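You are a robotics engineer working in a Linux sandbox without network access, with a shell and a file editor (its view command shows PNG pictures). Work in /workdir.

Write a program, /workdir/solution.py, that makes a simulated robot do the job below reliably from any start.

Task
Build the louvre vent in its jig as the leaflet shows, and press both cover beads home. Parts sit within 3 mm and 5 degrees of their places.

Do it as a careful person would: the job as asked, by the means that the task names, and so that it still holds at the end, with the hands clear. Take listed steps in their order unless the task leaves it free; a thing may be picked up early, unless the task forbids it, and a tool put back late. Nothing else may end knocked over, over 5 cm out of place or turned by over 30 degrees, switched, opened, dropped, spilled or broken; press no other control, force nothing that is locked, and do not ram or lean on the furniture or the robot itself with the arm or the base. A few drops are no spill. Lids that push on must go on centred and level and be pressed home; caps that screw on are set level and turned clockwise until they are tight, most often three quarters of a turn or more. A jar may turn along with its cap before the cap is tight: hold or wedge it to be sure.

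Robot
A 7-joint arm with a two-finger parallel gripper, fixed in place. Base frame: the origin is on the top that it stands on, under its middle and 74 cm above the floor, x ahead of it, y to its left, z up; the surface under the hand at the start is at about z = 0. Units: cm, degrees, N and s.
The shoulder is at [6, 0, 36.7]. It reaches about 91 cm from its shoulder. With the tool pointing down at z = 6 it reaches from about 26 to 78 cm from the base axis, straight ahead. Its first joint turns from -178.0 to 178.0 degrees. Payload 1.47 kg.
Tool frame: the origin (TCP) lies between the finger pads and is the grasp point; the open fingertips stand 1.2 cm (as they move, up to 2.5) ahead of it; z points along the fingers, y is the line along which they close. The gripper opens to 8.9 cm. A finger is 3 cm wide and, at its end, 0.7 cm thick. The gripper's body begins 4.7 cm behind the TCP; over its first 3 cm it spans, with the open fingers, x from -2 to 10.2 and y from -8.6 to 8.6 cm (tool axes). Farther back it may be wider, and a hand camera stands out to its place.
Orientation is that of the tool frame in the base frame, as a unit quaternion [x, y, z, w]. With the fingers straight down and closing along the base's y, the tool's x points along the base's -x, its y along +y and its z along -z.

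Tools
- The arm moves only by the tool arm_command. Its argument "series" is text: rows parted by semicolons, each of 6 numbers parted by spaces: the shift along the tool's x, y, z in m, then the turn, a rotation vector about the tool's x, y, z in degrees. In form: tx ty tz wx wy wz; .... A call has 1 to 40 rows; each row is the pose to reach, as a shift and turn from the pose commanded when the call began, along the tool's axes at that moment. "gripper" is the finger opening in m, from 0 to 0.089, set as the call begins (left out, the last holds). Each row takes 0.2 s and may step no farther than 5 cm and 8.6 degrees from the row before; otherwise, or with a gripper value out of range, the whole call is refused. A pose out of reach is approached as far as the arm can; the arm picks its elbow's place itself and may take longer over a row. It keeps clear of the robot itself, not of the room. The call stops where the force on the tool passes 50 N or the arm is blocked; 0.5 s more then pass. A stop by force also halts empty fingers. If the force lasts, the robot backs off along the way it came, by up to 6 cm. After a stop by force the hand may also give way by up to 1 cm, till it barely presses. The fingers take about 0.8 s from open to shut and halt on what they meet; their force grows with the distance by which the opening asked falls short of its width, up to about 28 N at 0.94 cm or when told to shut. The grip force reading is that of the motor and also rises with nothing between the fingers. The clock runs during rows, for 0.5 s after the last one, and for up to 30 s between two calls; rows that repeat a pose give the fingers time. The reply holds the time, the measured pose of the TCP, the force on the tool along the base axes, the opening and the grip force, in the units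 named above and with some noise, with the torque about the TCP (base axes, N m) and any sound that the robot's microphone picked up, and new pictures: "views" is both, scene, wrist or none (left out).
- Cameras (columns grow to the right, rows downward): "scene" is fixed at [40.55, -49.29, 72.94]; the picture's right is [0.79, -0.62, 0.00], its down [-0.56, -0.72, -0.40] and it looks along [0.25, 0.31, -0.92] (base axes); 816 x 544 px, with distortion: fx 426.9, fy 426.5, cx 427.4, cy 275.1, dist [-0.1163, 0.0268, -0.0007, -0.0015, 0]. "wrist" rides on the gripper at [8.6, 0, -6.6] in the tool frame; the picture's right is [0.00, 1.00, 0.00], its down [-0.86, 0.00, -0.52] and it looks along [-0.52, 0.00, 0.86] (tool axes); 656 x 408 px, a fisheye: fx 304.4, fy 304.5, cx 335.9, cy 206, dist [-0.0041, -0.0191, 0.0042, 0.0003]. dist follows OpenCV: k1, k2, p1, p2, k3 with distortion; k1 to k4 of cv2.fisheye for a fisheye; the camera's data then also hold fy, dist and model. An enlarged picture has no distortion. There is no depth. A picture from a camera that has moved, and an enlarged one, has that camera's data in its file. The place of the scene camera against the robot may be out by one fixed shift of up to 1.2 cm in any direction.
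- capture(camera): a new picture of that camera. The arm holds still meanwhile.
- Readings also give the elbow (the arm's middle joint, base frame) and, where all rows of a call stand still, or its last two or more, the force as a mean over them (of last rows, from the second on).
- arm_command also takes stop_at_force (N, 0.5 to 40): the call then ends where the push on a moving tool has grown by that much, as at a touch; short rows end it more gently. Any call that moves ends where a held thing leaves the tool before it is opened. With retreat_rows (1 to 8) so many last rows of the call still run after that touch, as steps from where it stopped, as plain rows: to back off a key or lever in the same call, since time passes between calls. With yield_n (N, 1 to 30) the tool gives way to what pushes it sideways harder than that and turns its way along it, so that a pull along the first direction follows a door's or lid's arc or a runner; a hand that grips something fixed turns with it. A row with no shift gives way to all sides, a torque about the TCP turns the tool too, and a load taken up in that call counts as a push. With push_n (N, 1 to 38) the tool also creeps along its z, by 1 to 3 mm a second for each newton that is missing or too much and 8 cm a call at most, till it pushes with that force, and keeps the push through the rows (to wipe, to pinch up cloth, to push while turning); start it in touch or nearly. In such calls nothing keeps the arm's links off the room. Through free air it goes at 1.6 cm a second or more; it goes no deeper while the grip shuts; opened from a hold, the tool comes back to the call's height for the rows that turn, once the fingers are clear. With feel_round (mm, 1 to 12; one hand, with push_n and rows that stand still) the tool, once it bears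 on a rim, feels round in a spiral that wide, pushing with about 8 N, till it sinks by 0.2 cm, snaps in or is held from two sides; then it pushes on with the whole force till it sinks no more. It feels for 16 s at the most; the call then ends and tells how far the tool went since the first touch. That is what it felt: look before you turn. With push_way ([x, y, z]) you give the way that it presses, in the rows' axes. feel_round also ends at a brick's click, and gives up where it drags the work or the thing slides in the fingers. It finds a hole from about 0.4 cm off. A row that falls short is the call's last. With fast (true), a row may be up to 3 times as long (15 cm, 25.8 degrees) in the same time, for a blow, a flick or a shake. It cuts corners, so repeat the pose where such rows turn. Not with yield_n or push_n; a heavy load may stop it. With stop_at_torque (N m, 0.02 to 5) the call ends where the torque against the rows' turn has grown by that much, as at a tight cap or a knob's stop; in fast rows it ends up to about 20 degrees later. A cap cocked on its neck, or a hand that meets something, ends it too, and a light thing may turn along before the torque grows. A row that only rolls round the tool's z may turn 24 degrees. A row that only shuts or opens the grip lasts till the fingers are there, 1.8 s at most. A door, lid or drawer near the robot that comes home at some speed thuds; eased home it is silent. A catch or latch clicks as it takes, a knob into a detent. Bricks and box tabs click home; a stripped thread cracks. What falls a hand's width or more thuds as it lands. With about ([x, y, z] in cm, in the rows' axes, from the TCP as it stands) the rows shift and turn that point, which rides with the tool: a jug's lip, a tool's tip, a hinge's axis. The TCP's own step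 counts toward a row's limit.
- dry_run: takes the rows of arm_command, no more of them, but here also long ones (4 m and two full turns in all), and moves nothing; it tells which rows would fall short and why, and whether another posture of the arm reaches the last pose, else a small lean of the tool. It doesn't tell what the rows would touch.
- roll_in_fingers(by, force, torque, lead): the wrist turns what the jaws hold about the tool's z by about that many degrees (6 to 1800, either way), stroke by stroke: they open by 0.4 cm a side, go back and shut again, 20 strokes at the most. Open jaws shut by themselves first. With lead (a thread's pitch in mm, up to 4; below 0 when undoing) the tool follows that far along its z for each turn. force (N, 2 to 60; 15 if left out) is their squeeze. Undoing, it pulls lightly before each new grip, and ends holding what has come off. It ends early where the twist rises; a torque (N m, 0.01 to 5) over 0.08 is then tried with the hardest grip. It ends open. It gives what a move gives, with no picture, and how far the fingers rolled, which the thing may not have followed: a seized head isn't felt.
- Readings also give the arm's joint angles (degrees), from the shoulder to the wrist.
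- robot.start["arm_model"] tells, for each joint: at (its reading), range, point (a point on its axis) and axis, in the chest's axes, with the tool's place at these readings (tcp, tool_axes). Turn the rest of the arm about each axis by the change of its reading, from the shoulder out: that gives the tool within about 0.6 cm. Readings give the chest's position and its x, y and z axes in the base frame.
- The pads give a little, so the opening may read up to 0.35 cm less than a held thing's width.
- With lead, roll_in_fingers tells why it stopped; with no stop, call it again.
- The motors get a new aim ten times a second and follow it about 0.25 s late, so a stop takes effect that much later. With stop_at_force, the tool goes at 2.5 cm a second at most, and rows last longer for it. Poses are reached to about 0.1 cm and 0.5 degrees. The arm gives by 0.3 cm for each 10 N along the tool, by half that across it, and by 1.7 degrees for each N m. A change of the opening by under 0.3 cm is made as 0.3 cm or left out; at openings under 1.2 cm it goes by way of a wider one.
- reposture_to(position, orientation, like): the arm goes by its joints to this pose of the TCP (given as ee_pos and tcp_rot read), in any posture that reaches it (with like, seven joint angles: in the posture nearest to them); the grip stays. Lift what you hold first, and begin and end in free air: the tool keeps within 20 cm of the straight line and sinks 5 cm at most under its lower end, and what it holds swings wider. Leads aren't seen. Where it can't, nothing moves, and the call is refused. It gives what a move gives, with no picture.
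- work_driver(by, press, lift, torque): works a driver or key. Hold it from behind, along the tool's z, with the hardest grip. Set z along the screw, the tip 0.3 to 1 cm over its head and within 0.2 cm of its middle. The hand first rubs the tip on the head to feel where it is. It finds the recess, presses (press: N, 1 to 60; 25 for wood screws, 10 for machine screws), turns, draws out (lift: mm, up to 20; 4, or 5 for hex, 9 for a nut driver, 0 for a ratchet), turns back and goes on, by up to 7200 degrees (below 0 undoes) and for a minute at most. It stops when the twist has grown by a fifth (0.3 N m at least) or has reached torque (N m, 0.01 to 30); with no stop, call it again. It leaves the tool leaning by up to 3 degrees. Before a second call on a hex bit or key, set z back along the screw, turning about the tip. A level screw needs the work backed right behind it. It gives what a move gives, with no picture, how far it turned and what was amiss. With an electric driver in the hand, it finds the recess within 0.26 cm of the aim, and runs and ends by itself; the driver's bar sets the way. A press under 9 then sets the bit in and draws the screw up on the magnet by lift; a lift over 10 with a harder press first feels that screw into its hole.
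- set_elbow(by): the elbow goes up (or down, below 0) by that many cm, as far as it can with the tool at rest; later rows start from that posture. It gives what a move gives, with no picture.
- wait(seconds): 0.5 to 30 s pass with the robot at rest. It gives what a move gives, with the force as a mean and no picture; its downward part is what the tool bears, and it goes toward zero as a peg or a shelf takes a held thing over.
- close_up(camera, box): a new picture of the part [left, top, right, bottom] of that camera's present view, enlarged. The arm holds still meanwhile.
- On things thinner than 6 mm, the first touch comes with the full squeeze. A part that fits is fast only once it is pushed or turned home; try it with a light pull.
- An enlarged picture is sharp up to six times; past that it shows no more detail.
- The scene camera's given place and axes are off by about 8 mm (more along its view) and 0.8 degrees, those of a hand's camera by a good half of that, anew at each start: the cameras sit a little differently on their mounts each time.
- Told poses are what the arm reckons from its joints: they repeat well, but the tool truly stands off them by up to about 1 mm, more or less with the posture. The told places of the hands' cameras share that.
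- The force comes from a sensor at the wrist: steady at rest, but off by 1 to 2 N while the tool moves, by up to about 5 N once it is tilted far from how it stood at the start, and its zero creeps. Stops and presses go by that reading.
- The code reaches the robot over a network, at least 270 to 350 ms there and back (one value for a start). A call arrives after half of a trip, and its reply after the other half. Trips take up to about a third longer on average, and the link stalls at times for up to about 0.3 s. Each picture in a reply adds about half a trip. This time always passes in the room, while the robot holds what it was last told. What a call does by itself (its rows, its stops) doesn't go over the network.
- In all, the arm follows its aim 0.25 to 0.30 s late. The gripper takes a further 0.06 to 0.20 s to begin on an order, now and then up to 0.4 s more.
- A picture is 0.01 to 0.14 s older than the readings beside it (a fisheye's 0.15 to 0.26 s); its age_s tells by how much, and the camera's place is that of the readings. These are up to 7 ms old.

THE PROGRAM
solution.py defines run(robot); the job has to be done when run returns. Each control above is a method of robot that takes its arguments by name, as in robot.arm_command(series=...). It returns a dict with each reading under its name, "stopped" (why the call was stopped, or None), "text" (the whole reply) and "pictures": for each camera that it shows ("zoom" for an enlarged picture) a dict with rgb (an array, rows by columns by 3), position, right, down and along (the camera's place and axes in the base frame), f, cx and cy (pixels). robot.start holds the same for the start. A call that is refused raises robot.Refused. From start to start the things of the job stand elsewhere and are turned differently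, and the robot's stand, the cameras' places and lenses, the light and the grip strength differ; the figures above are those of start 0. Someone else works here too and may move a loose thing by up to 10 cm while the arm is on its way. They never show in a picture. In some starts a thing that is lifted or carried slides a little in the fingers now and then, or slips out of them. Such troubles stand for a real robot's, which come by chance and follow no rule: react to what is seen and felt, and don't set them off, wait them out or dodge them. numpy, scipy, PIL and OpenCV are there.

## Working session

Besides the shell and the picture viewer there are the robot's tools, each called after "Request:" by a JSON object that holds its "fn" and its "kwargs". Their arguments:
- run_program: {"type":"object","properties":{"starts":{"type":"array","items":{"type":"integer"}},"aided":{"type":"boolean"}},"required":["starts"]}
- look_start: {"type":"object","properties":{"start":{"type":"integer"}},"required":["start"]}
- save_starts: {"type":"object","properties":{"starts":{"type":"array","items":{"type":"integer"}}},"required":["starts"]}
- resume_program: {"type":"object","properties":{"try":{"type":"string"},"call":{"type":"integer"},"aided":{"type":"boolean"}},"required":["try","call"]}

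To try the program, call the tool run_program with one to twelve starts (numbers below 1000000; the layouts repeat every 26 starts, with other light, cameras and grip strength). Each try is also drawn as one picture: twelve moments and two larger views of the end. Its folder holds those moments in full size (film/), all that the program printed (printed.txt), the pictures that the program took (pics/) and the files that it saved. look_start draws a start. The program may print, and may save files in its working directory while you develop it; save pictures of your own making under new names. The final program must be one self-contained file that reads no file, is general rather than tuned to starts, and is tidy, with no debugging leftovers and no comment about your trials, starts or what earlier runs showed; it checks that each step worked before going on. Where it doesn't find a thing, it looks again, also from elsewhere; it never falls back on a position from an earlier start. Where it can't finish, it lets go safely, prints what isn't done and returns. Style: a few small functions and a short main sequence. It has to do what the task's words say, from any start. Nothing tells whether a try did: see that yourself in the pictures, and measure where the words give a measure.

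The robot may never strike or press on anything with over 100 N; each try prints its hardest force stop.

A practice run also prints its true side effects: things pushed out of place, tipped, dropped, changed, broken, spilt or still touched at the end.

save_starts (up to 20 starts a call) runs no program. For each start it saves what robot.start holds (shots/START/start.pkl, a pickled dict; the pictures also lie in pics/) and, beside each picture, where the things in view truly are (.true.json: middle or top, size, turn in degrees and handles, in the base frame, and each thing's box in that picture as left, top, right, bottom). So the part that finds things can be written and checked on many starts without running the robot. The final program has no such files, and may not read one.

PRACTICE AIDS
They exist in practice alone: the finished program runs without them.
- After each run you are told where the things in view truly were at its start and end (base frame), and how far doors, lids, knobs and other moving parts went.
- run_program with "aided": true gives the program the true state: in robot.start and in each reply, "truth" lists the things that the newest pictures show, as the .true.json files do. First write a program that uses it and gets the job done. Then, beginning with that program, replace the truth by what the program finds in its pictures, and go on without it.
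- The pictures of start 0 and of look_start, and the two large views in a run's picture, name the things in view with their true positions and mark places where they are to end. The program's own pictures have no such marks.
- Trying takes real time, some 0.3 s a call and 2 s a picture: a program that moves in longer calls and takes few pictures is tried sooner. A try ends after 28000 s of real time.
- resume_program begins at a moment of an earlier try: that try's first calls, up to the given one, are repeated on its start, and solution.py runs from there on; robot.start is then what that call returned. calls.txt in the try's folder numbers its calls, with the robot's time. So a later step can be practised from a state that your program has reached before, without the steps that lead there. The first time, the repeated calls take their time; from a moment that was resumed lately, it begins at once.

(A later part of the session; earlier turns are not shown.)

View /workdir/pics/m.png

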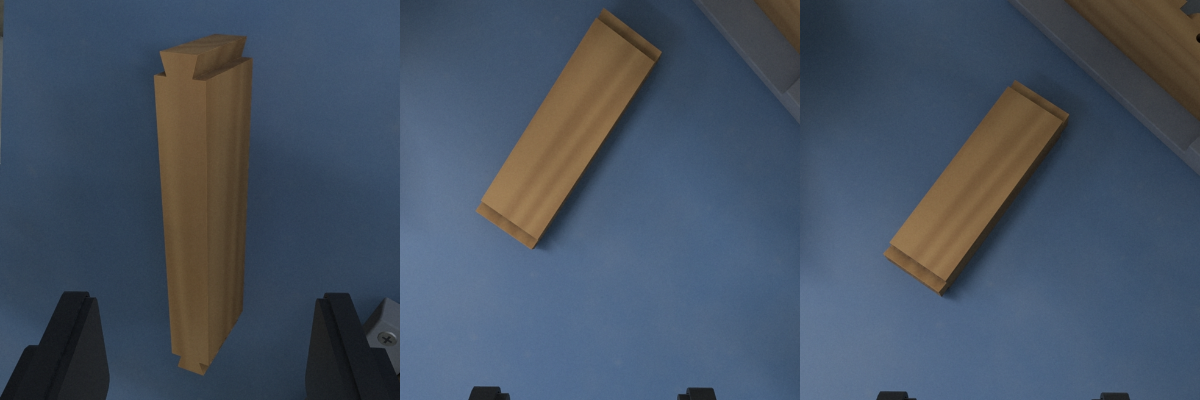

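```bash
cd /workdir && ls && wc -l src/*.py && cat build.sh && cat src/00_head.py src/10_shapes.py
```

```text
build.sh
dev
pics
runs
shots
solution.py
src
start0
  114 src/00_head.py
  130 src/10_shapes.py
  226 src/20_arm.py
  257 src/30_vision.py
  222 src/40_scene.py
  217 src/50_plan.py
  203 src/60_work.py
   32 src/70_main.py
 1401 total
#!/bin/bash
cd /workdir; cat src/*.py "$@" > solution.py; python3 -c "import ast;ast.parse(open('solution.py').read())"
"""Builds the louvre vent in its jig: two sides, two ends, six slats, two cover beads.

Lengths are in cm, angles in degrees, poses are 4x4 matrices. The jig's frame has x to the
right (toward the slat rack), y away from the robot and z up. A part's frame lies in the
middle of its top face, with x along it and y across it.
"""
from functools import cache
from itertools import islice, product

import cv2
import numpy as np
from scipy.optimize import least_squares, minimize
from scipy.spatial.transform import Rotation

inv = np.linalg.inv
norm = np.linalg.norm


class Trouble(Exception):
    """A step did not work out."""


class NoWay(Trouble):
    """The arm cannot reach a part in the way that is needed."""


# ---------------------------------------------------------------- frames

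def shift(x=0.0, y=0.0, z=0.0):
    pose = np.eye(4)
    pose[:3, 3] = x, y, z
    return pose


def turn(x=0.0, y=0.0, z=0.0):
    """The rotation by the vector (x, y, z)."""
    pose = np.eye(4)
    pose[:3, :3] = Rotation.from_rotvec([x, y, z], degrees=True).as_matrix()
    return pose


def offset(six):
    return shift(*six[:3]) @ turn(*six[3:])


def difference(a, b):
    """The shift and rotation vector that lead from pose a to pose b, in a's axes."""
    d = inv(a) @ b
    return np.r_[d[:3, 3], Rotation.from_matrix(d[:3, :3]).as_rotvec(degrees=True)]


def path(poses, spacing=2.0):
    """The poses with others filled in on the straight ways between them."""
    filled = [poses[0]]
    for a, b in zip(poses, poses[1:]):
        d = difference(a, b)
        n = int(max(1, np.ceil(norm(d[:3]) / spacing), np.ceil(norm(d[3:]) / 8)))
        filled += [a @ offset(d * k / n) for k in range(1, n + 1)]
    return filled


def apply(pose, points):
    return np.asarray(points) @ pose[:3, :3].T + pose[:3, 3]


def heading(pose):
    return np.degrees(np.arctan2(pose[1, 0], pose[0, 0]))


# ---------------------------------------------------------------- boxes

def box(x0, x1, y0, y1, z0, z1):
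    """A box as the pose of its middle and its half sizes."""
    low, high = np.array([x0, y0, z0]), np.array([x1, y1, z1])
    return shift(*(low + high) / 2), abs(high - low) / 2


def moved(pose, boxes, grow=0.0):
    return [(pose @ middle, half + grow) for middle, half in boxes]


def skin(boxes, spacing):
    """Points all over the faces of boxes."""
    points = []
    for middle, half in boxes:
        axes = [np.linspace(-1, 1, 1 + int(np.ceil(2 * h / spacing))) for h in half]
        grid = np.stack(np.meshgrid(*axes), -1).reshape(-1, 3)
        points.append(apply(middle, grid[abs(grid).max(1) == 1] * half))
    return np.vstack(points)


def clearance(points, boxes):
    """The least distance from the points to the boxes; below 0 inside one."""
    points = points.reshape(-1, 3)
    low, high, least = points.min(0), points.max(0), 14.0
    for middle, half in boxes:
        span = abs(middle[:3, :3]) @ half
        if np.maximum(low - middle[:3, 3] - span, middle[:3, 3] - span - high).max() < least:
            out = abs((points - middle[:3, 3]) @ middle[:3, :3]) - half
            gap = norm(np.maximum(out, 0), axis=1) + np.minimum(out.max(1), 0)
            least = min(least, gap.min())
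    return least


def hidden(eye, points, boxes):
    """Which of the points lie behind or in one of the boxes, as seen from the eye."""
    behind = np.zeros(len(points), bool)
    for middle, half in boxes:
        start = (eye - middle[:3, 3]) @ middle[:3, :3]
        ray = (points - eye) @ middle[:3, :3] + 1e-9
        a, b = (-half - start) / ray, (half - start) / ray
        enter, leave = np.minimum(a, b).max(1), np.maximum(a, b).min(1)
        behind |= (enter < leave) & (enter < 1) & (enter > 0)
    return behind


# ---------------------------------------------------------------- the kit's shapes

UP = np.array([0.0, 0.0, 1.0])
LEAN = 40
SEATS = 3.1 * np.arange(2.5, -3, -1)
SOCKET, PEG, FLOOR = 11.2, 4.65, 0.75


def unit(vectors):
    return vectors / norm(vectors, axis=-1, keepdims=True)


def level(corners, z):
    return np.array([[x, y, z] for x, y in corners])


def rectangle(x, y, z):
    return level([(x, y), (-x, y), (-x, -y), (x, -y)], z)


def circle(x, y, z, radius):
    angles = np.radians(np.arange(0, 360, 22.5))
    return level(zip(x + radius * np.cos(angles), y + radius * np.sin(angles)), z)


def mark(corners, face=UP):
    """A line on a face, as edges: their two ends and the normals of the two faces there."""
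    return [(a, b, face, face) for a, b in zip(corners, corners[1:])]


def loft(*rings):
    """The edges of a body, from its counter-clockwise sections, top first."""
    walls = [unit(np.cross(low - high, np.roll(high, -1, 0) - high))
             for high, low in zip(rings, rings[1:])]
    faces, edges = [0 * rings[0] + UP, *walls, 0 * rings[0] - UP], []
    for ring, above, below in zip(rings, faces, faces[1:]):
        edges += zip(ring, np.roll(ring, -1, 0), above, below)
    for high, low, wall in zip(rings, rings[1:], walls):
        edges += zip(high, low, np.roll(wall, 1, 0), wall)
    return edges


def prism(corners, top, bottom):
    return loft(level(corners, top), level(corners, bottom))


def bevelled(x, y, height, bevel):
    return loft(rectangle(x - bevel, y - bevel, 0), rectangle(x, y, -bevel),
                rectangle(x, y, bevel - height), rectangle(x - bevel, y - bevel, -height))


def rim(x, y, z, radius):
    ring = circle(x, y, z, radius)
    return mark([*ring, ring[0]])


class Shape:
    """A thing's edges, sampled for fitting to pictures, and boxes that it fills."""

    def __init__(self, name, tint, size, edges, boxes, spacing=0.06, gaps=()):
        self.name, self.tint, self.size, self.boxes = name, tint, np.array(size), boxes
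        samples = []
        for a, b, *faces in edges:
            count = max(2, int(norm(np.subtract(b, a)) / spacing))
            step = np.subtract(b, a) / count
            samples += [[a + k * step, step, *faces] for k in range(1, count)]
        self.corners = np.array(list(product((-0.5, 0.5), (-0.5, 0.5), (-1, 0)))) * self.size
        self.samples = np.array([sample for sample in samples if not gaps or clearance(sample[0], gaps) > 0])


def side_shape(hand):
    """A side whose slats lean toward +x and whose grooves open toward hand * y."""
    socket = np.array([(0.495, 1.1), (0.675, 0.35), (-0.675, 0.35), (-0.495, 1.1)])
    edges = prism([(12.7, 1.1), *socket + (SOCKET, 0), *socket - (SOCKET, 0), (-12.7, 1.1),
                   (-12.7, -1.1), (12.7, -1.1)], 0, -4)
    edges += rim(PEG, 0, 0, 0.322) + rim(-PEG, 0, 0, 0.322)
    slope = np.tan(np.radians(LEAN))
    for x in SEATS:
        edges += mark(level([(x + 0.99, 1.1), (x + 0.99, 0.45), (x + 1.9, 0.45)], 0))
        for wall in (x + 1.11, x + 1.96):
            edges += mark([(wall - z * slope, 1.1, -z) for z in (0.4, 3)], (0, 1, 0))
    mouths = [box(x + 0.95, x + 2.1, 1, 1.2, -0.1, 0.1) for x in SEATS]
    cores = [(-12.7, 12.7, -1.1, 0.35), (-10.5, 10.5, 0.35, 1.1), (11.9, 12.7, 0.35, 1.1),
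             (-12.7, -11.9, 0.35, 1.1)]
    shape = Shape("side", "wood", (25.4, 2.2, 4), edges,
                  [box(a, b, hand * c, hand * d, -4, 0) for a, b, c, d in cores], gaps=mouths)
    shape.samples[..., 1] *= hand
    return shape


def end_shape():
    half = np.array([(5.98, -0.9), (5.98, -0.45), (6.7, -0.64), (6.7, 0.64), (5.98, 0.45), (5.98, 0.9)])
    return Shape("end", "wood", (13.4, 1.8, 4), prism([*half, *-half], 0, -4),
                 [box(-5.98, 5.98, -0.9, 0.9, -4, 0), box(-6.7, 6.7, -0.5, 0.5, -4, 0)])


def jig_shape():
    wall = np.array([(8, -10.4), (15, -10.4), (15, 10.4), (8, 10.4), (8, 8.23), (12.76, 8.23),
                     (12.76, -8.23), (8, -8.23)])
    edges = prism(wall, 1.62, FLOOR) + prism(-wall, 1.62, FLOOR)
    edges += loft(rectangle(15, 10.4, FLOOR), rectangle(15, 10.4, 0.05))
    edges += loft(rectangle(10.08, 5.92, 1.15), rectangle(10.08, 5.92, FLOOR))
    boxes, seams = [box(-15, 15, -10.4, 10.4, 0, FLOOR), box(-10.08, 10.08, -5.92, 5.92, 0, 1.15)], []
    for x, y in product((-1, 1), (-1, 1)):
        edges += rim(13.91 * x, 9.31 * y, 1.7, 0.335)
        boxes += [box(12.76 * x, 15 * x, 0, 10.4 * y, 0, 1.62), box(8 * x, 15 * x, 8.23 * y, 10.4 * y, 0, 1.62)]
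        seams += [box(14.9 * x, 16 * x, 0, 11 * y, 0.6, 0.9), box(8 * x, 16 * x, 10.3 * y, 11 * y, 0.6, 0.9)]
    return Shape("jig", "grey", (30, 20.8, 0), edges, boxes, 0.12, seams)


SIDES = {hand: side_shape(hand) for hand in (-1, 1)}
PLAIN_SIDE = Shape("side", "wood", (25.4, 2.2, 4), loft(rectangle(12.7, 1.1, 0), rectangle(12.7, 1.1, -4)),
                   [box(-12.7, 12.7, -1.1, 1.1, -4, 0)])
END, JIG = end_shape(), jig_shape()
BEAD = Shape("bead", "bead", (25.4, 2.2, 1), bevelled(12.7, 1.1, 1, 0.1),
             [box(-12.6, 12.6, -1.03, 1.03, -0.95, -0.05)])
PEG_TIPS = np.array([(-PEG, 0, -1.7), (PEG, 0, -1.7)])
SLAT = Shape("slat", "slat", (13.2, 0.6, 4), bevelled(6.6, 0.3, 4, 0.13),
             [box(-6.5, 6.5, -0.22, 0.22, -3.92, -0.08)])
LEAFLET = Shape("leaflet", "other", (42, 19.3, 26.5), loft(rectangle(21, 0.15, 26.5), rectangle(21, 9.65, 0)),
                [(shift(y=9.65 * s) @ turn(x=20 * s) @ shift(y=-1.5 * s, z=14.1), np.array([21, 1.5, 14]))
                 for s in (-1, 1)], 0.5)

# What is screwed to the bench beside the jig, and the wall behind it, in the jig's frame.
SLOTS = [shift(21.8 + 3.5 * k, 5, 4.5) @ turn(z=90) for k in range(6)]
RACK = box(19.2, 41.9, -3.2, 13.2, 0, 1.7)
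RESTS = [box(-40.6, -32.4, y - 0.8, y + 0.8, 0, 1.1) for y in (-3.5, 13.5)]
WALL = box(-150, 150, 33.5, 60, 0, 150)
```

```bash
cd /workdir && cat src/20_arm.py
```

```text
# ---------------------------------------------------------------- the robot's shape

DOWN = turn(x=180)
SHOULDER = np.array([6.0, 0.0])
GIVE = 0.03  # cm for each newton along the tool
POLE = box(-12.5, -6.5, 14.5, 20.5, 10, 100)
STAND = [box(-13.6, 13.6, -12.8, 21.8, 7, 10), box(-8, 8, -8, 8, 0, 7),
         box(-1, 12.5, -6.5, 6.5, 10, 28), box(-2, 14, -8, 8, 28, 44), POLE,
         *[(turn(z=angle), np.array([12, 4, 2])) for angle in range(0, 180, 36)]]
BENCH = box(-150, 150, -150, 150, -20, 0)
BODY = [box(-2.2, 2.2, -5.3, 5.3, -9, -4.7), box(-3.8, 3.8, -5.3, 5.3, -16, -9),
        box(-4.5, 4.5, -4.5, 4.5, -29, -16), box(-6.5, -2, -2, 2, -12, -6),
        box(7, 11, -2.3, 2.3, -10, -5.6), box(3, 8, -0.7, 0.7, -13.5, -9)]


def fingertip(opening):
    """How far the fingertips stand ahead of the TCP."""
    return np.sqrt(36 - ((opening - 1.5) / 2) ** 2) - 3.53


def finger_boxes(opening):
    tip, pad = fingertip(opening), opening / 2
    steps = [(1.5, 0, 0.7, 1.8, 0), (1.5, 0, 1.3, 3.7, 1.8), (1.6, 0, 2.3, 5.2, 3.7),
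             (1.6, 0, 3.4, 6.2, 5.2), (1.2, 0, 4.9, 8.5, 6.2)]
    return [box(-x, x, s * (pad + a), s * min(pad + b, 8.6), tip - back, tip - front)
            for x, a, b, back, front in steps for s in (-1, 1)]


def hand_boxes(opening):
    return finger_boxes(opening) + BODY


@cache
def hand_skin(opening):
    return np.vstack([skin(finger_boxes(opening), 0.8), skin(BODY, 1.6)])


# ---------------------------------------------------------------- kinematics

class Kinematics:
    """The arm's joints, for many postures at once."""

    def __init__(self, start):
        model, chest = start["arm_model"], np.array(start["chest position"])
        self.zero, self.range = np.array(model["at"]), np.array(model["range"])
        self.points, axes = np.array(model["point"]) + chest, np.array(model["axis"])
        self.axes = axes / norm(axes, axis=1, keepdims=True)
        self.tool = shift(*(model["tcp"] + chest))
        self.tool[:3, :3] = Rotation.from_matrix(np.transpose(model["tool_axes"])).as_matrix()

    def forward(self, postures):
        """The tool's poses, and a point on and the direction of each joint's axis."""
        poses = np.tile(np.eye(4), (len(postures), 1, 1))
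        points, axes = [], []
        for point, axis, angles in zip(self.points, self.axes, (postures - self.zero).T):
            points.append(poses[:, :3, :3] @ point + poses[:, :3, 3])
            axes.append(poses[:, :3, :3] @ axis)
            joint = np.tile(np.eye(4), (len(postures), 1, 1))
            joint[:, :3, :3] = Rotation.from_rotvec(np.outer(np.radians(angles), axis)).as_matrix()
            joint[:, :3, 3] = point - joint[:, :3, :3] @ point
            poses = poses @ joint
        return poses @ self.tool, np.stack(points, 1), np.stack(axes, 1)

    def solve(self, goals, postures, rounds=40):
        """Postures near the given ones that reach the goals, and how awkward each is."""
        low, high = self.range[:, 0] + 4, self.range[:, 1] - 4
        postures = np.clip(postures, low, high)
        for _ in range(rounds):
            poses, points, axes = self.forward(postures)
            twist = Rotation.from_matrix(goals[:, :3, :3] @ poses[:, :3, :3].transpose(0, 2, 1))
            error = np.hstack([goals[:, :3, 3] - poses[:, :3, 3], 20 * twist.as_rotvec()])
            rates = np.concatenate([np.cross(axes, poses[:, None, :3, 3] - points), 20 * axes], 2)
            ease = np.clip(np.minimum(postures - low, high - postures) / 15, 0.05, 1)
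            ease[:, 2] *= 0.3
            eased = rates * ease[..., None]
            step = eased @ np.linalg.solve(rates.transpose(0, 2, 1) @ eased + 0.5 * np.eye(6),
                                           error[..., None])
            step = np.degrees(step[..., 0])
            step *= np.minimum(1, 15 / (abs(step).max(1, keepdims=True) + 1e-9))
            postures = np.clip(postures + step, low, high)
        return postures, np.where(abs(error).max(1) < 0.05, self.awkwardness(postures), np.inf)

    def awkwardness(self, postures):
        """Grows near a joint's limit, a stretched elbow or a straight wrist."""
        room = np.minimum(postures - self.range[:, 0], self.range[:, 1] - postures)
        return (np.clip(1 - room / 14, 0, 1).sum(1) * 3 + abs(postures[:, 2]) / 60
                + abs(postures[:, 4]) / 120 + np.clip((55 - postures[:, 3]) / 10, 0, 4)
                + np.clip(1 - abs(postures[:, 5]) / 14, 0, 1))

    def postures(self, goals):
        """For each goal a few elbow-up postures with their awkwardness, the handiest first."""
        goals, seeds = np.array(goals), []
        for goal in goals:
            wrist = goal[:2, 3] - 24 * goal[:2, 2] - SHOULDER
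            bearing = np.degrees(np.arctan2(wrist[1], wrist[0]))
            for twist in (0, -100, 100):
                roll = (bearing - heading(goal) - twist + 180) % 360 - 180
                seeds.append([bearing, 10, 0, 130, twist, 40, roll])
        postures, cost = self.solve(np.repeat(goals, 3, 0), np.array(seeds))
        order = cost.reshape(-1, 3).argsort(1) + 3 * np.arange(len(goals))[:, None]
        return postures[order], cost[order]

    def follow(self, posture, goals):
        """The postures along a way of the tool, or None where the arm cannot follow it."""
        postures = [posture]
        for goal in goals:
            found, cost = self.solve(goal[None], postures[-1][None], 15)
            if not np.isfinite(cost[0]):
                return None
            postures.append(found[0])
        return np.array(postures)


# ---------------------------------------------------------------- moving the arm

class Arm:
    """The robot's controls, in terms of poses in the base frame."""

    def __init__(self, robot):
        self.robot, self.kinematics = robot, Kinematics(robot.start)
        self.load, self.snaps = [], 0
        self.note(robot.start)
        self.aim = self.tcp

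    def note(self, reply):
        self.tcp = shift(*reply["ee_pos"])
        self.tcp[:3, :3] = Rotation.from_quat(reply["tcp_rot"]).as_matrix()
        self.joints, self.opening = np.array(reply["joint angles"]), reply["gripper_width"]
        self.force, self.stopped = np.array(reply["ft_force"]), reply["stopped"]
        self.snaps += "snap" in reply["text"].partition("heard:")[2]

    def rows(self, poses, **options):
        """Passes through the poses, one in each row; tells whether it got to the last."""
        for first in range(0, len(poses), 40):
            some = poses[first:first + 40]
            rows = [difference(self.aim, pose) / [100, 100, 100, 1, 1, 1] for pose in some]
            series = "; ".join(" ".join(f"{v:.6f}" for v in row) for row in rows)
            self.note(self.robot.arm_command(series=series, **options))
            if self.stopped:
                self.aim = min(path([self.aim] + some, 0.04), key=lambda pose: norm(pose - self.tcp))
                return False
            self.aim = some[-1]
        return True

    def line(self, goals, spacing=2.0, **options):
        """Goes straight from goal to goal."""
        return self.rows(path([self.aim, *goals], spacing)[1:] + [goals[-1]], **options)

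    def move(self, *goals):
        if not self.line(goals):
            raise Trouble(f"the hand was stopped ({self.stopped})")

    def touch(self, goals, force=6, spacing=0.3):
        """Feels its way through the goals; tells how far short of the last the tool has stayed."""
        self.line(goals, spacing, stop_at_force=force)
        return norm(difference(self.tcp, goals[-1])[:3])

    def push(self, direction, force):
        """Presses in a direction of the base frame."""
        self.rows([self.aim] * 6, push_n=force, push_way=(direction @ self.aim[:3, :3]).tolist())
        self.aim = shift(*GIVE * force * direction) @ self.tcp

    def grip(self, opening):
        self.rows([self.aim] * 3, gripper=min(opening, 8.9) / 100)

    def rest(self):
        self.note(self.robot.wait(seconds=0.5))

    def limb_room(self, postures, boxes):
        """How much room the forearm and the elbow have in these postures."""
        joints = self.kinematics.forward(postures)[1]
        forearm = joints[:, 5] + np.linspace(0, 0.8, 5)[:, None, None] * (joints[:, 3] - joints[:, 5])
        return min(clearance(forearm, boxes) - 5.5, clearance(joints[:, 2], [POLE]) - 9)

    def room(self, postures, boxes):
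        """How much room the arm, the hand and its load have in these postures."""
        hand = skin(hand_boxes(self.opening) + self.load, 2.5)
        points = np.array([apply(pose, hand) for pose in self.kinematics.forward(postures)[0]])
        return min(clearance(points, boxes), self.limb_room(postures, boxes))

    def ranked(self, goals, penalties):
        """The reachable goals' numbers, each with a posture, the handiest first."""
        postures, costs = self.kinematics.postures(goals)
        costs += abs(postures - self.joints).max(2) / 200 + np.array(penalties)[:, None]
        for k, seed in zip(*np.unravel_index(np.argsort(costs, None), costs.shape)):
            if np.isfinite(costs[k, seed]):
                yield k, postures[k, seed]

    def routes(self, posture):
        """Ways to a posture through joint space: direct, or by way of a raised hand."""
        def raised(q):
            return np.array([q[0] + q[2], -15, 0, 130, 0, 65, np.clip(q[6] + q[4], -165, 165)])
        here, there = raised(self.joints), raised(posture)
        for via in ([], [(here + there) / 2], [here], [there], [here, there]):
            yield [self.joints] + via + [posture]

    def travel(self, goal, posture, boxes):
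        """Swings the tool through free air to a goal, in the given posture."""
        ends = min(2.5, self.room(np.array([self.joints, posture]), boxes) - 0.3)
        ways = []
        for route in self.routes(posture):
            sweep = [np.linspace(a, b, 2 + int(abs(b - a).max() / 5)) for a, b in zip(route, route[1:])]
            ways.append((min(ends, self.room(np.vstack(sweep), boxes)), route))
            if ways[-1][0] >= ends:
                break
        room, route = max(ways, key=lambda way: way[0])
        if room < min(ends, 0.8):
            raise Trouble("there is no free way for the hand")
        stops = [q for a, b in zip(route, route[1:])
                 for q in np.linspace(a, b, 2 + int(abs(b[0] + b[2] - a[0] - a[2]) / 70))[1:]]
        for pose, stop in zip([*self.kinematics.forward(np.array(stops))[0][:-1], goal], stops):
            self.reposture(pose, stop)
        self.rest()

    def reposture(self, goal, posture):
        quaternion = Rotation.from_matrix(goal[:3, :3]).as_quat()
        try:
            self.note(self.robot.reposture_to(position=goal[:3, 3].tolist(), like=posture.tolist(),
                                              orientation=quaternion.tolist()))
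        except self.robot.Refused as refusal:
            raise Trouble(f"the arm cannot get there ({refusal})")
        self.aim = self.tcp if self.stopped else goal
        if self.stopped:
            raise Trouble(f"the arm was stopped on its way ({self.stopped})")
```

```bash
cd /workdir && cat src/30_vision.py
```

```text
# ---------------------------------------------------------------- pictures

TINTS = {"bench": (0, 0), "grey": (0.33, 0.025), "slat": (0.68, -0.01), "wood": (1.05, 0),
         "bead": (0.8, 0.14), "other": (0.3, -0.2)}


def camera_pose(picture):
    pose = shift(*picture["position"])
    axes = np.transpose([picture["right"], picture["down"], picture["along"]])
    pose[:3, :3] = Rotation.from_matrix(axes).as_matrix()
    return pose


def sample(image, pixels):
    """The image's values at an array of pixel positions."""
    flat = pixels.reshape(len(pixels), -1, 2).astype(np.float32)
    values = cv2.remap(image, flat, None, cv2.INTER_LINEAR, borderMode=cv2.BORDER_CONSTANT)
    return values.reshape(*pixels.shape[:-1], -1)


class View:
    """A picture without distortion. The camera's true place is its told one times `error`."""

    def __init__(self, picture, error, blockers):
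        self.told, self.error, self.blockers = camera_pose(picture), error, blockers
        self.f, self.centre = picture["f"], np.array([picture["cx"], picture["cy"]])
        self.image = np.log(cv2.GaussianBlur(picture["rgb"].astype(np.float32), (0, 0), 0.9) + 12)
        self.size = np.array(self.image.shape[1::-1])

    def pose(self):
        return self.told @ self.error

    def project(self, points, nudge=np.eye(4)):
        seen = apply(inv(self.pose() @ nudge), points)
        return self.f * seen[..., :2] / np.maximum(seen[..., 2:], 0.1) + self.centre

    def tint(self):
        """Each pixel's warmth and redness, which hardly change with the light's strength."""
        red, green, blue = cv2.split(np.log(np.exp(self.image) - 8))
        return np.dstack([red - blue, red - green - 0.43 * (red - blue)])

    def kinds(self, bench):
        """For each pixel how much it looks like each tint."""
        tint = self.tint() - np.float32(bench)
        tint[..., 0] = np.clip(tint[..., 0], 0, 1.1)
        odds = [np.exp(-0.5 * (((tint - np.float32(mean)) / np.float32([0.12, 0.04])) ** 2).sum(2))
                for mean in TINTS.values()]
        return np.dstack(odds) / (sum(odds) + 1e-12)[..., None]

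    def free(self):
        """A mask that is 0 where the robot or the leaflet is in the way."""
        mask = np.ones(self.image.shape[:2], np.uint8)
        for block in moved(np.eye(4), self.blockers, 0.7):
            self.paint(mask, skin([block], 3), 0)
        return mask[..., None]

    def paint(self, canvas, points, value):
        """Fills the outline of the points on a canvas that spans the picture."""
        points = points[apply(inv(self.pose()), points)[:, 2] > 3]
        if len(points):
            pixels = 8 * self.project(points) * len(canvas) / self.size[1]
            cv2.fillConvexPoly(canvas, cv2.convexHull(pixels.astype(np.int32)), value, shift=3)
        return canvas

    def directions(self, blur):
        """The edges' directions, with their angles doubled so that their sign drops out."""
        x, y = (cv2.Sobel(self.image, cv2.CV_32F, k, 1 - k, scale=1 / 8) for k in (1, 0))
        field = np.dstack([(x * x - y * y).sum(2), 2 * (x * y).sum(2)])
        field /= (x * x + y * y).sum(2, keepdims=True) + 0.05 ** 2
        return cv2.GaussianBlur(field, (0, 0), blur)

    def edges(self, shape, pose, boxes):
        """The shape's edge points in sight, their normals in the picture, and how surely each shows."""
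        points, along, *faces = shape.samples.transpose(1, 0, 2)
        eye = self.pose()[:3, 3]
        ray = unit(apply(inv(pose), eye) - points)
        one, two = ((face * ray).sum(1) for face in faces)
        fold = (faces[0] * faces[1]).sum(1)
        end_grain = np.minimum(abs(faces[0][:, 0]), abs(faces[1][:, 0])) > 0.6
        smooth = (np.minimum(one, two) > 0) & ((fold > 0.9) | end_grain) & (fold < 0.999)
        pixels = self.project(apply(pose, points))
        run = self.project(apply(pose, points + along)) - pixels
        seen = (np.maximum(one, two) > 0.05) & ~smooth & (abs(pixels - self.size / 2) < self.size / 2 - 6).all(1)
        seen &= np.diff(np.cumsum(seen * norm(run, axis=1)) // 3, prepend=0) > 0
        seen[seen] = ~hidden(eye, apply(pose, points[seen] + 0.03 * (faces[0] + faces[1])[seen]),
                             self.blockers + boxes + moved(pose, shape.boxes))
        inner = (np.minimum(one, two) > 0) & (fold < 0.999)
        normals = unit(run[:, ::-1] * [1, -1] + 1e-12)
        outward = self.project(apply(pose, points + 0.05 * (faces[0] + faces[1]))) - pixels
        normals[(normals * outward).sum(1) < 0] *= -1
        return points[seen], normals[seen], np.where(inner[seen], 0.15, 1)

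    def nearest_edges(self, pixels, normals, reach, patch=None):
        """How far along each normal the likeliest edge lies, and how clear it is (0 to 1).

        With a `patch`, a picture of where some tint is, only the way out of that counts as an edge.
        """
        steps = np.arange(-np.ceil(2 * reach) - 2, np.ceil(2 * reach) + 3)
        lines = pixels[:, None] + steps[:, None] * normals[:, None]
        aside = 1.5 * normals[:, None, ::-1] * [1, -1]
        image = self.image if patch is None else patch
        profile = sum(sample(image, np.clip(lines + k * aside, 0, self.size - 1)) for k in (-1, 0, 1))
        slope = np.gradient(profile, axis=1) / 3
        slope = norm(slope if patch is None else np.minimum(slope, 0), axis=2)
        left, middle, right = slope[:, :-2], slope[:, 1:-1], slope[:, 2:]
        clear = np.where((middle > left) & (middle >= right), middle ** 2 / (middle ** 2 + 0.04 ** 2), 0)
        best = np.arange(len(pixels)), (clear * np.exp(-0.5 * (steps[1:-1] / reach) ** 2)).argmax(1)
        bend = np.minimum(left[best] + right[best] - 2 * middle[best], -1e-6)
        return steps[1:-1][best[1]] + np.clip((left[best] - right[best]) / bend / 2, -1, 1), clear[best]


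# ---------------------------------------------------------------- finding things roughly

CELL = 0.5


def bench_tint(views):
    """The tint of the bench, which is the bluest of the large things in sight."""
    tints = np.vstack([view.tint()[:400:4, ::4].reshape(-1, 2) for view in views])
    return np.median(tints[abs(tints[:, 0] - np.percentile(tints[:, 0], 15)) < 0.13], 0)


class Chart:
    """The tints of a square of the bench as the views show them from above."""

    def __init__(self, views, bench, middle, reach):
        steps = np.arange(-reach, reach, CELL)
        self.places = np.dstack(np.meshgrid(middle[0] + steps, middle[1] + steps))
        self.views, self.kinds = views, [view.kinds(bench) * view.free() for view in views]
        self.blue = self.layer(0)["bench"]

    def layer(self, height):
        points = np.dstack([self.places, np.full(self.places.shape[:2], height)])
        total = sum(sample(kinds, view.project(points)) for view, kinds in zip(self.views, self.kinds))
        return dict(zip(TINTS, cv2.split(total / (total.sum(2, keepdims=True) + 0.2))))

    def bare(self, points):
        """Whether the bench was seen to be bare under the points."""
        return sample(self.blue, (points[:, :2] - self.places[0, 0]) / CELL).mean() > 0.7

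    def best(self, tint, length, width, height, taken=()):
        """The best match for a rectangle of that tint on the blue bench: its score and pose."""
        layer = self.layer(height)
        inside = layer[tint] - layer["bench"]
        for pose, size in taken:
            local = (self.places - pose[:2, 3]) @ unit(pose[:2, :2].T).T
            inside[(abs(local) < np.array(size[:2]) / 2 + 0.6).all(2)] = -0.3
        around = np.minimum(layer["bench"] * 2, 1) - layer["other"]
        count = int(np.hypot(length + 6, width + 6) / CELL / 2)
        grid = CELL * np.dstack(np.meshgrid(*[np.arange(-count, count + 1)] * 2))
        matches = []
        for angle in range(0, 180, 3):
            local = abs(grid @ turn(z=angle)[:2, :2]) - (length / 2, width / 2)
            core, near = (np.clip(0.5 + (out - local) / CELL, 0, 1).prod(2) for out in (0, 2))
            score = (cv2.filter2D(inside, -1, core / core.sum(), borderType=cv2.BORDER_CONSTANT) + 0.5 *
                     cv2.filter2D(around, -1, (near - core) / (near - core).sum(), borderType=cv2.BORDER_CONSTANT))
            cell = np.unravel_index(score.argmax(), score.shape)
            matches.append((score[cell], shift(*self.places[cell], height) @ turn(z=angle)))
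        return max(matches, key=lambda match: match[0])


def likeness(view, bench, tint, known):
    """A small picture that is 1 where the view shows the tint, outside the known outlines, else below 0."""
    kinds = dict(zip(TINTS, cv2.split(view.kinds(bench) * view.free())))
    for corners in known:
        view.paint(kinds[tint], corners, 0)
    field = 1.4 * kinds[tint] - 0.6 * kinds["bench"] - 0.4 * (sum(kinds.values()) > 0.5)
    return cv2.resize(np.float32(field), None, fx=0.5, fy=0.5, interpolation=cv2.INTER_AREA)


def match_outline(views, fields, shape, guess):
    """The pose near the guess in which the shape's outline covers most of the fields, and that sum."""
    middle = shift(z=-shape.size[2] / 2)

    def loss(x):
        corners = apply(guess @ middle @ offset(x) @ inv(middle), shape.corners)
        return -sum(field.ravel() @ view.paint(np.zeros_like(field), corners, 1).ravel()
                    for view, field in zip(views, fields))

    x = np.zeros(6)
    for scale in (1, 0.4):
        simplex = x + scale * np.vstack([np.zeros(6), np.diag([1.5, 1, 1, 15, 3, 4])])
        x = minimize(loss, x, method="Nelder-Mead", options=dict(initial_simplex=simplex, maxfev=200)).x
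    return guess @ middle @ offset(x) @ inv(middle), -loss(x)


# ---------------------------------------------------------------- fitting edges

def rates(view, pose, points, with_camera=False):
    """How the points move in the picture with the six (or twelve) unknowns of a fit."""
    here = view.project(apply(pose, points))
    nudges = [offset(0.01 * axis) for axis in np.eye(6)]
    there = [view.project(apply(pose @ nudge, points)) for nudge in nudges]
    there += [view.project(apply(pose, points), nudge) for nudge in nudges if with_camera]
    return here, (np.array(there) - here) / 0.01


def search(views, shape, pose, spread, boxes):
    """The pose on a grid around the given one whose edges match the pictures best."""
    chosen = np.argsort(np.array(spread) * [1, 1, 1, 0.02, *[shape.size[0] / 150] * 2])[-3:]
    grid = np.zeros((15 ** 3, 6))
    grid[:, chosen] = list(product(np.linspace(-2, 2, 15), repeat=3))
    score, edges = -0.004 * (grid ** 2).sum(1), [view.edges(shape, pose, boxes) for view in views]
    for view, (points, normals, _) in zip(views, edges):
        if len(points) > 20:
            every = 1 + len(points) // 400
            here, change = rates(view, pose, points[::every])
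            x, y = normals[::every].T
            step = norm(change, axis=2).mean(1) * spread * 4 / 14
            field = view.directions(max(1.0, 0.5 * step.max()))
            found = sample(field, here + np.tensordot(grid * spread, change, 1))
            match = (found * np.c_[x * x - y * y, 2 * x * y]).sum(2).mean(1)
            score += match / max(match.max(), 0.02) * len(points) / sum(len(seen[0]) for seen in edges)
    return pose @ offset(grid[score.argmax()] * spread)


def adjust(views, shape, guess, pose, spread, boxes, reaches, patches=None):
    """Draws the shape's edges from a pose onto those that lie within the reaches (pixels) of them."""
    firmness = 1 / np.array(spread) ** 2
    for reach in reaches:
        slack = np.r_[difference(guess, pose), difference(np.eye(4), views[0].error)][:len(firmness)]
        matrix, pull, found, sought = np.diag(firmness), -firmness * slack, 0, 10
        for view, patch in zip(views, patches or [None] * len(views)):
            points, normals, sure = view.edges(shape, pose, list(boxes))
            if len(points):
                here, change = rates(view, pose, points, len(firmness) > 6)
                gap, clear = view.nearest_edges(here, normals, reach, patch)
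                across, weight = (change * normals).sum(2), 0.2 * clear / (1 + (2 * gap / reach) ** 2) ** 2
                if patches:
                    weight *= (sure == 1) * (3 / reach) ** 2
                matrix += (across * weight) @ across.T
                pull += (across * weight) @ gap
                found, sought = found + sure @ ((clear > 0.15) & (abs(gap) < 1.5)), sought + sure.sum()
        step = np.linalg.solve(matrix, pull)
        pose = pose @ offset(step[:6])
        if len(step) > 6:
            views[0].error[:] = views[0].error @ offset(step[6:])
    return pose, found / sought


def fit(views, shape, guess, spread, boxes=(), camera_spread=()):
    """Fits a shape's edges to the views. Gives its pose and the share of the edges found.

    `spread` tells how far the guess may be off. With `camera_spread`, the camera's error,
    which the views share, is corrected as well.
    """
    pose = search(views, shape, guess, spread, list(boxes))
    return adjust(views, shape, guess, pose, [*spread, *camera_spread], boxes, (5, 4, 3, 2, 2, 1.5, 1.5))


def refit(views, shape, guess, spread, bench, boxes=()):
    """Like `fit`, for a part that may have slid farther: its tint leads the way to its outline."""
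    patches = [cv2.GaussianBlur(view.kinds(bench)[..., list(TINTS).index(shape.tint)], (0, 0), 1.5) for view in views]
    pose = adjust(views, shape, guess, guess, spread, boxes, (40, 30, 20, 14, 10, 7, 5), patches)[0]
    return adjust(views, shape, guess, pose, spread, boxes, (4, 3, 2, 2, 1.5, 1.5))
```

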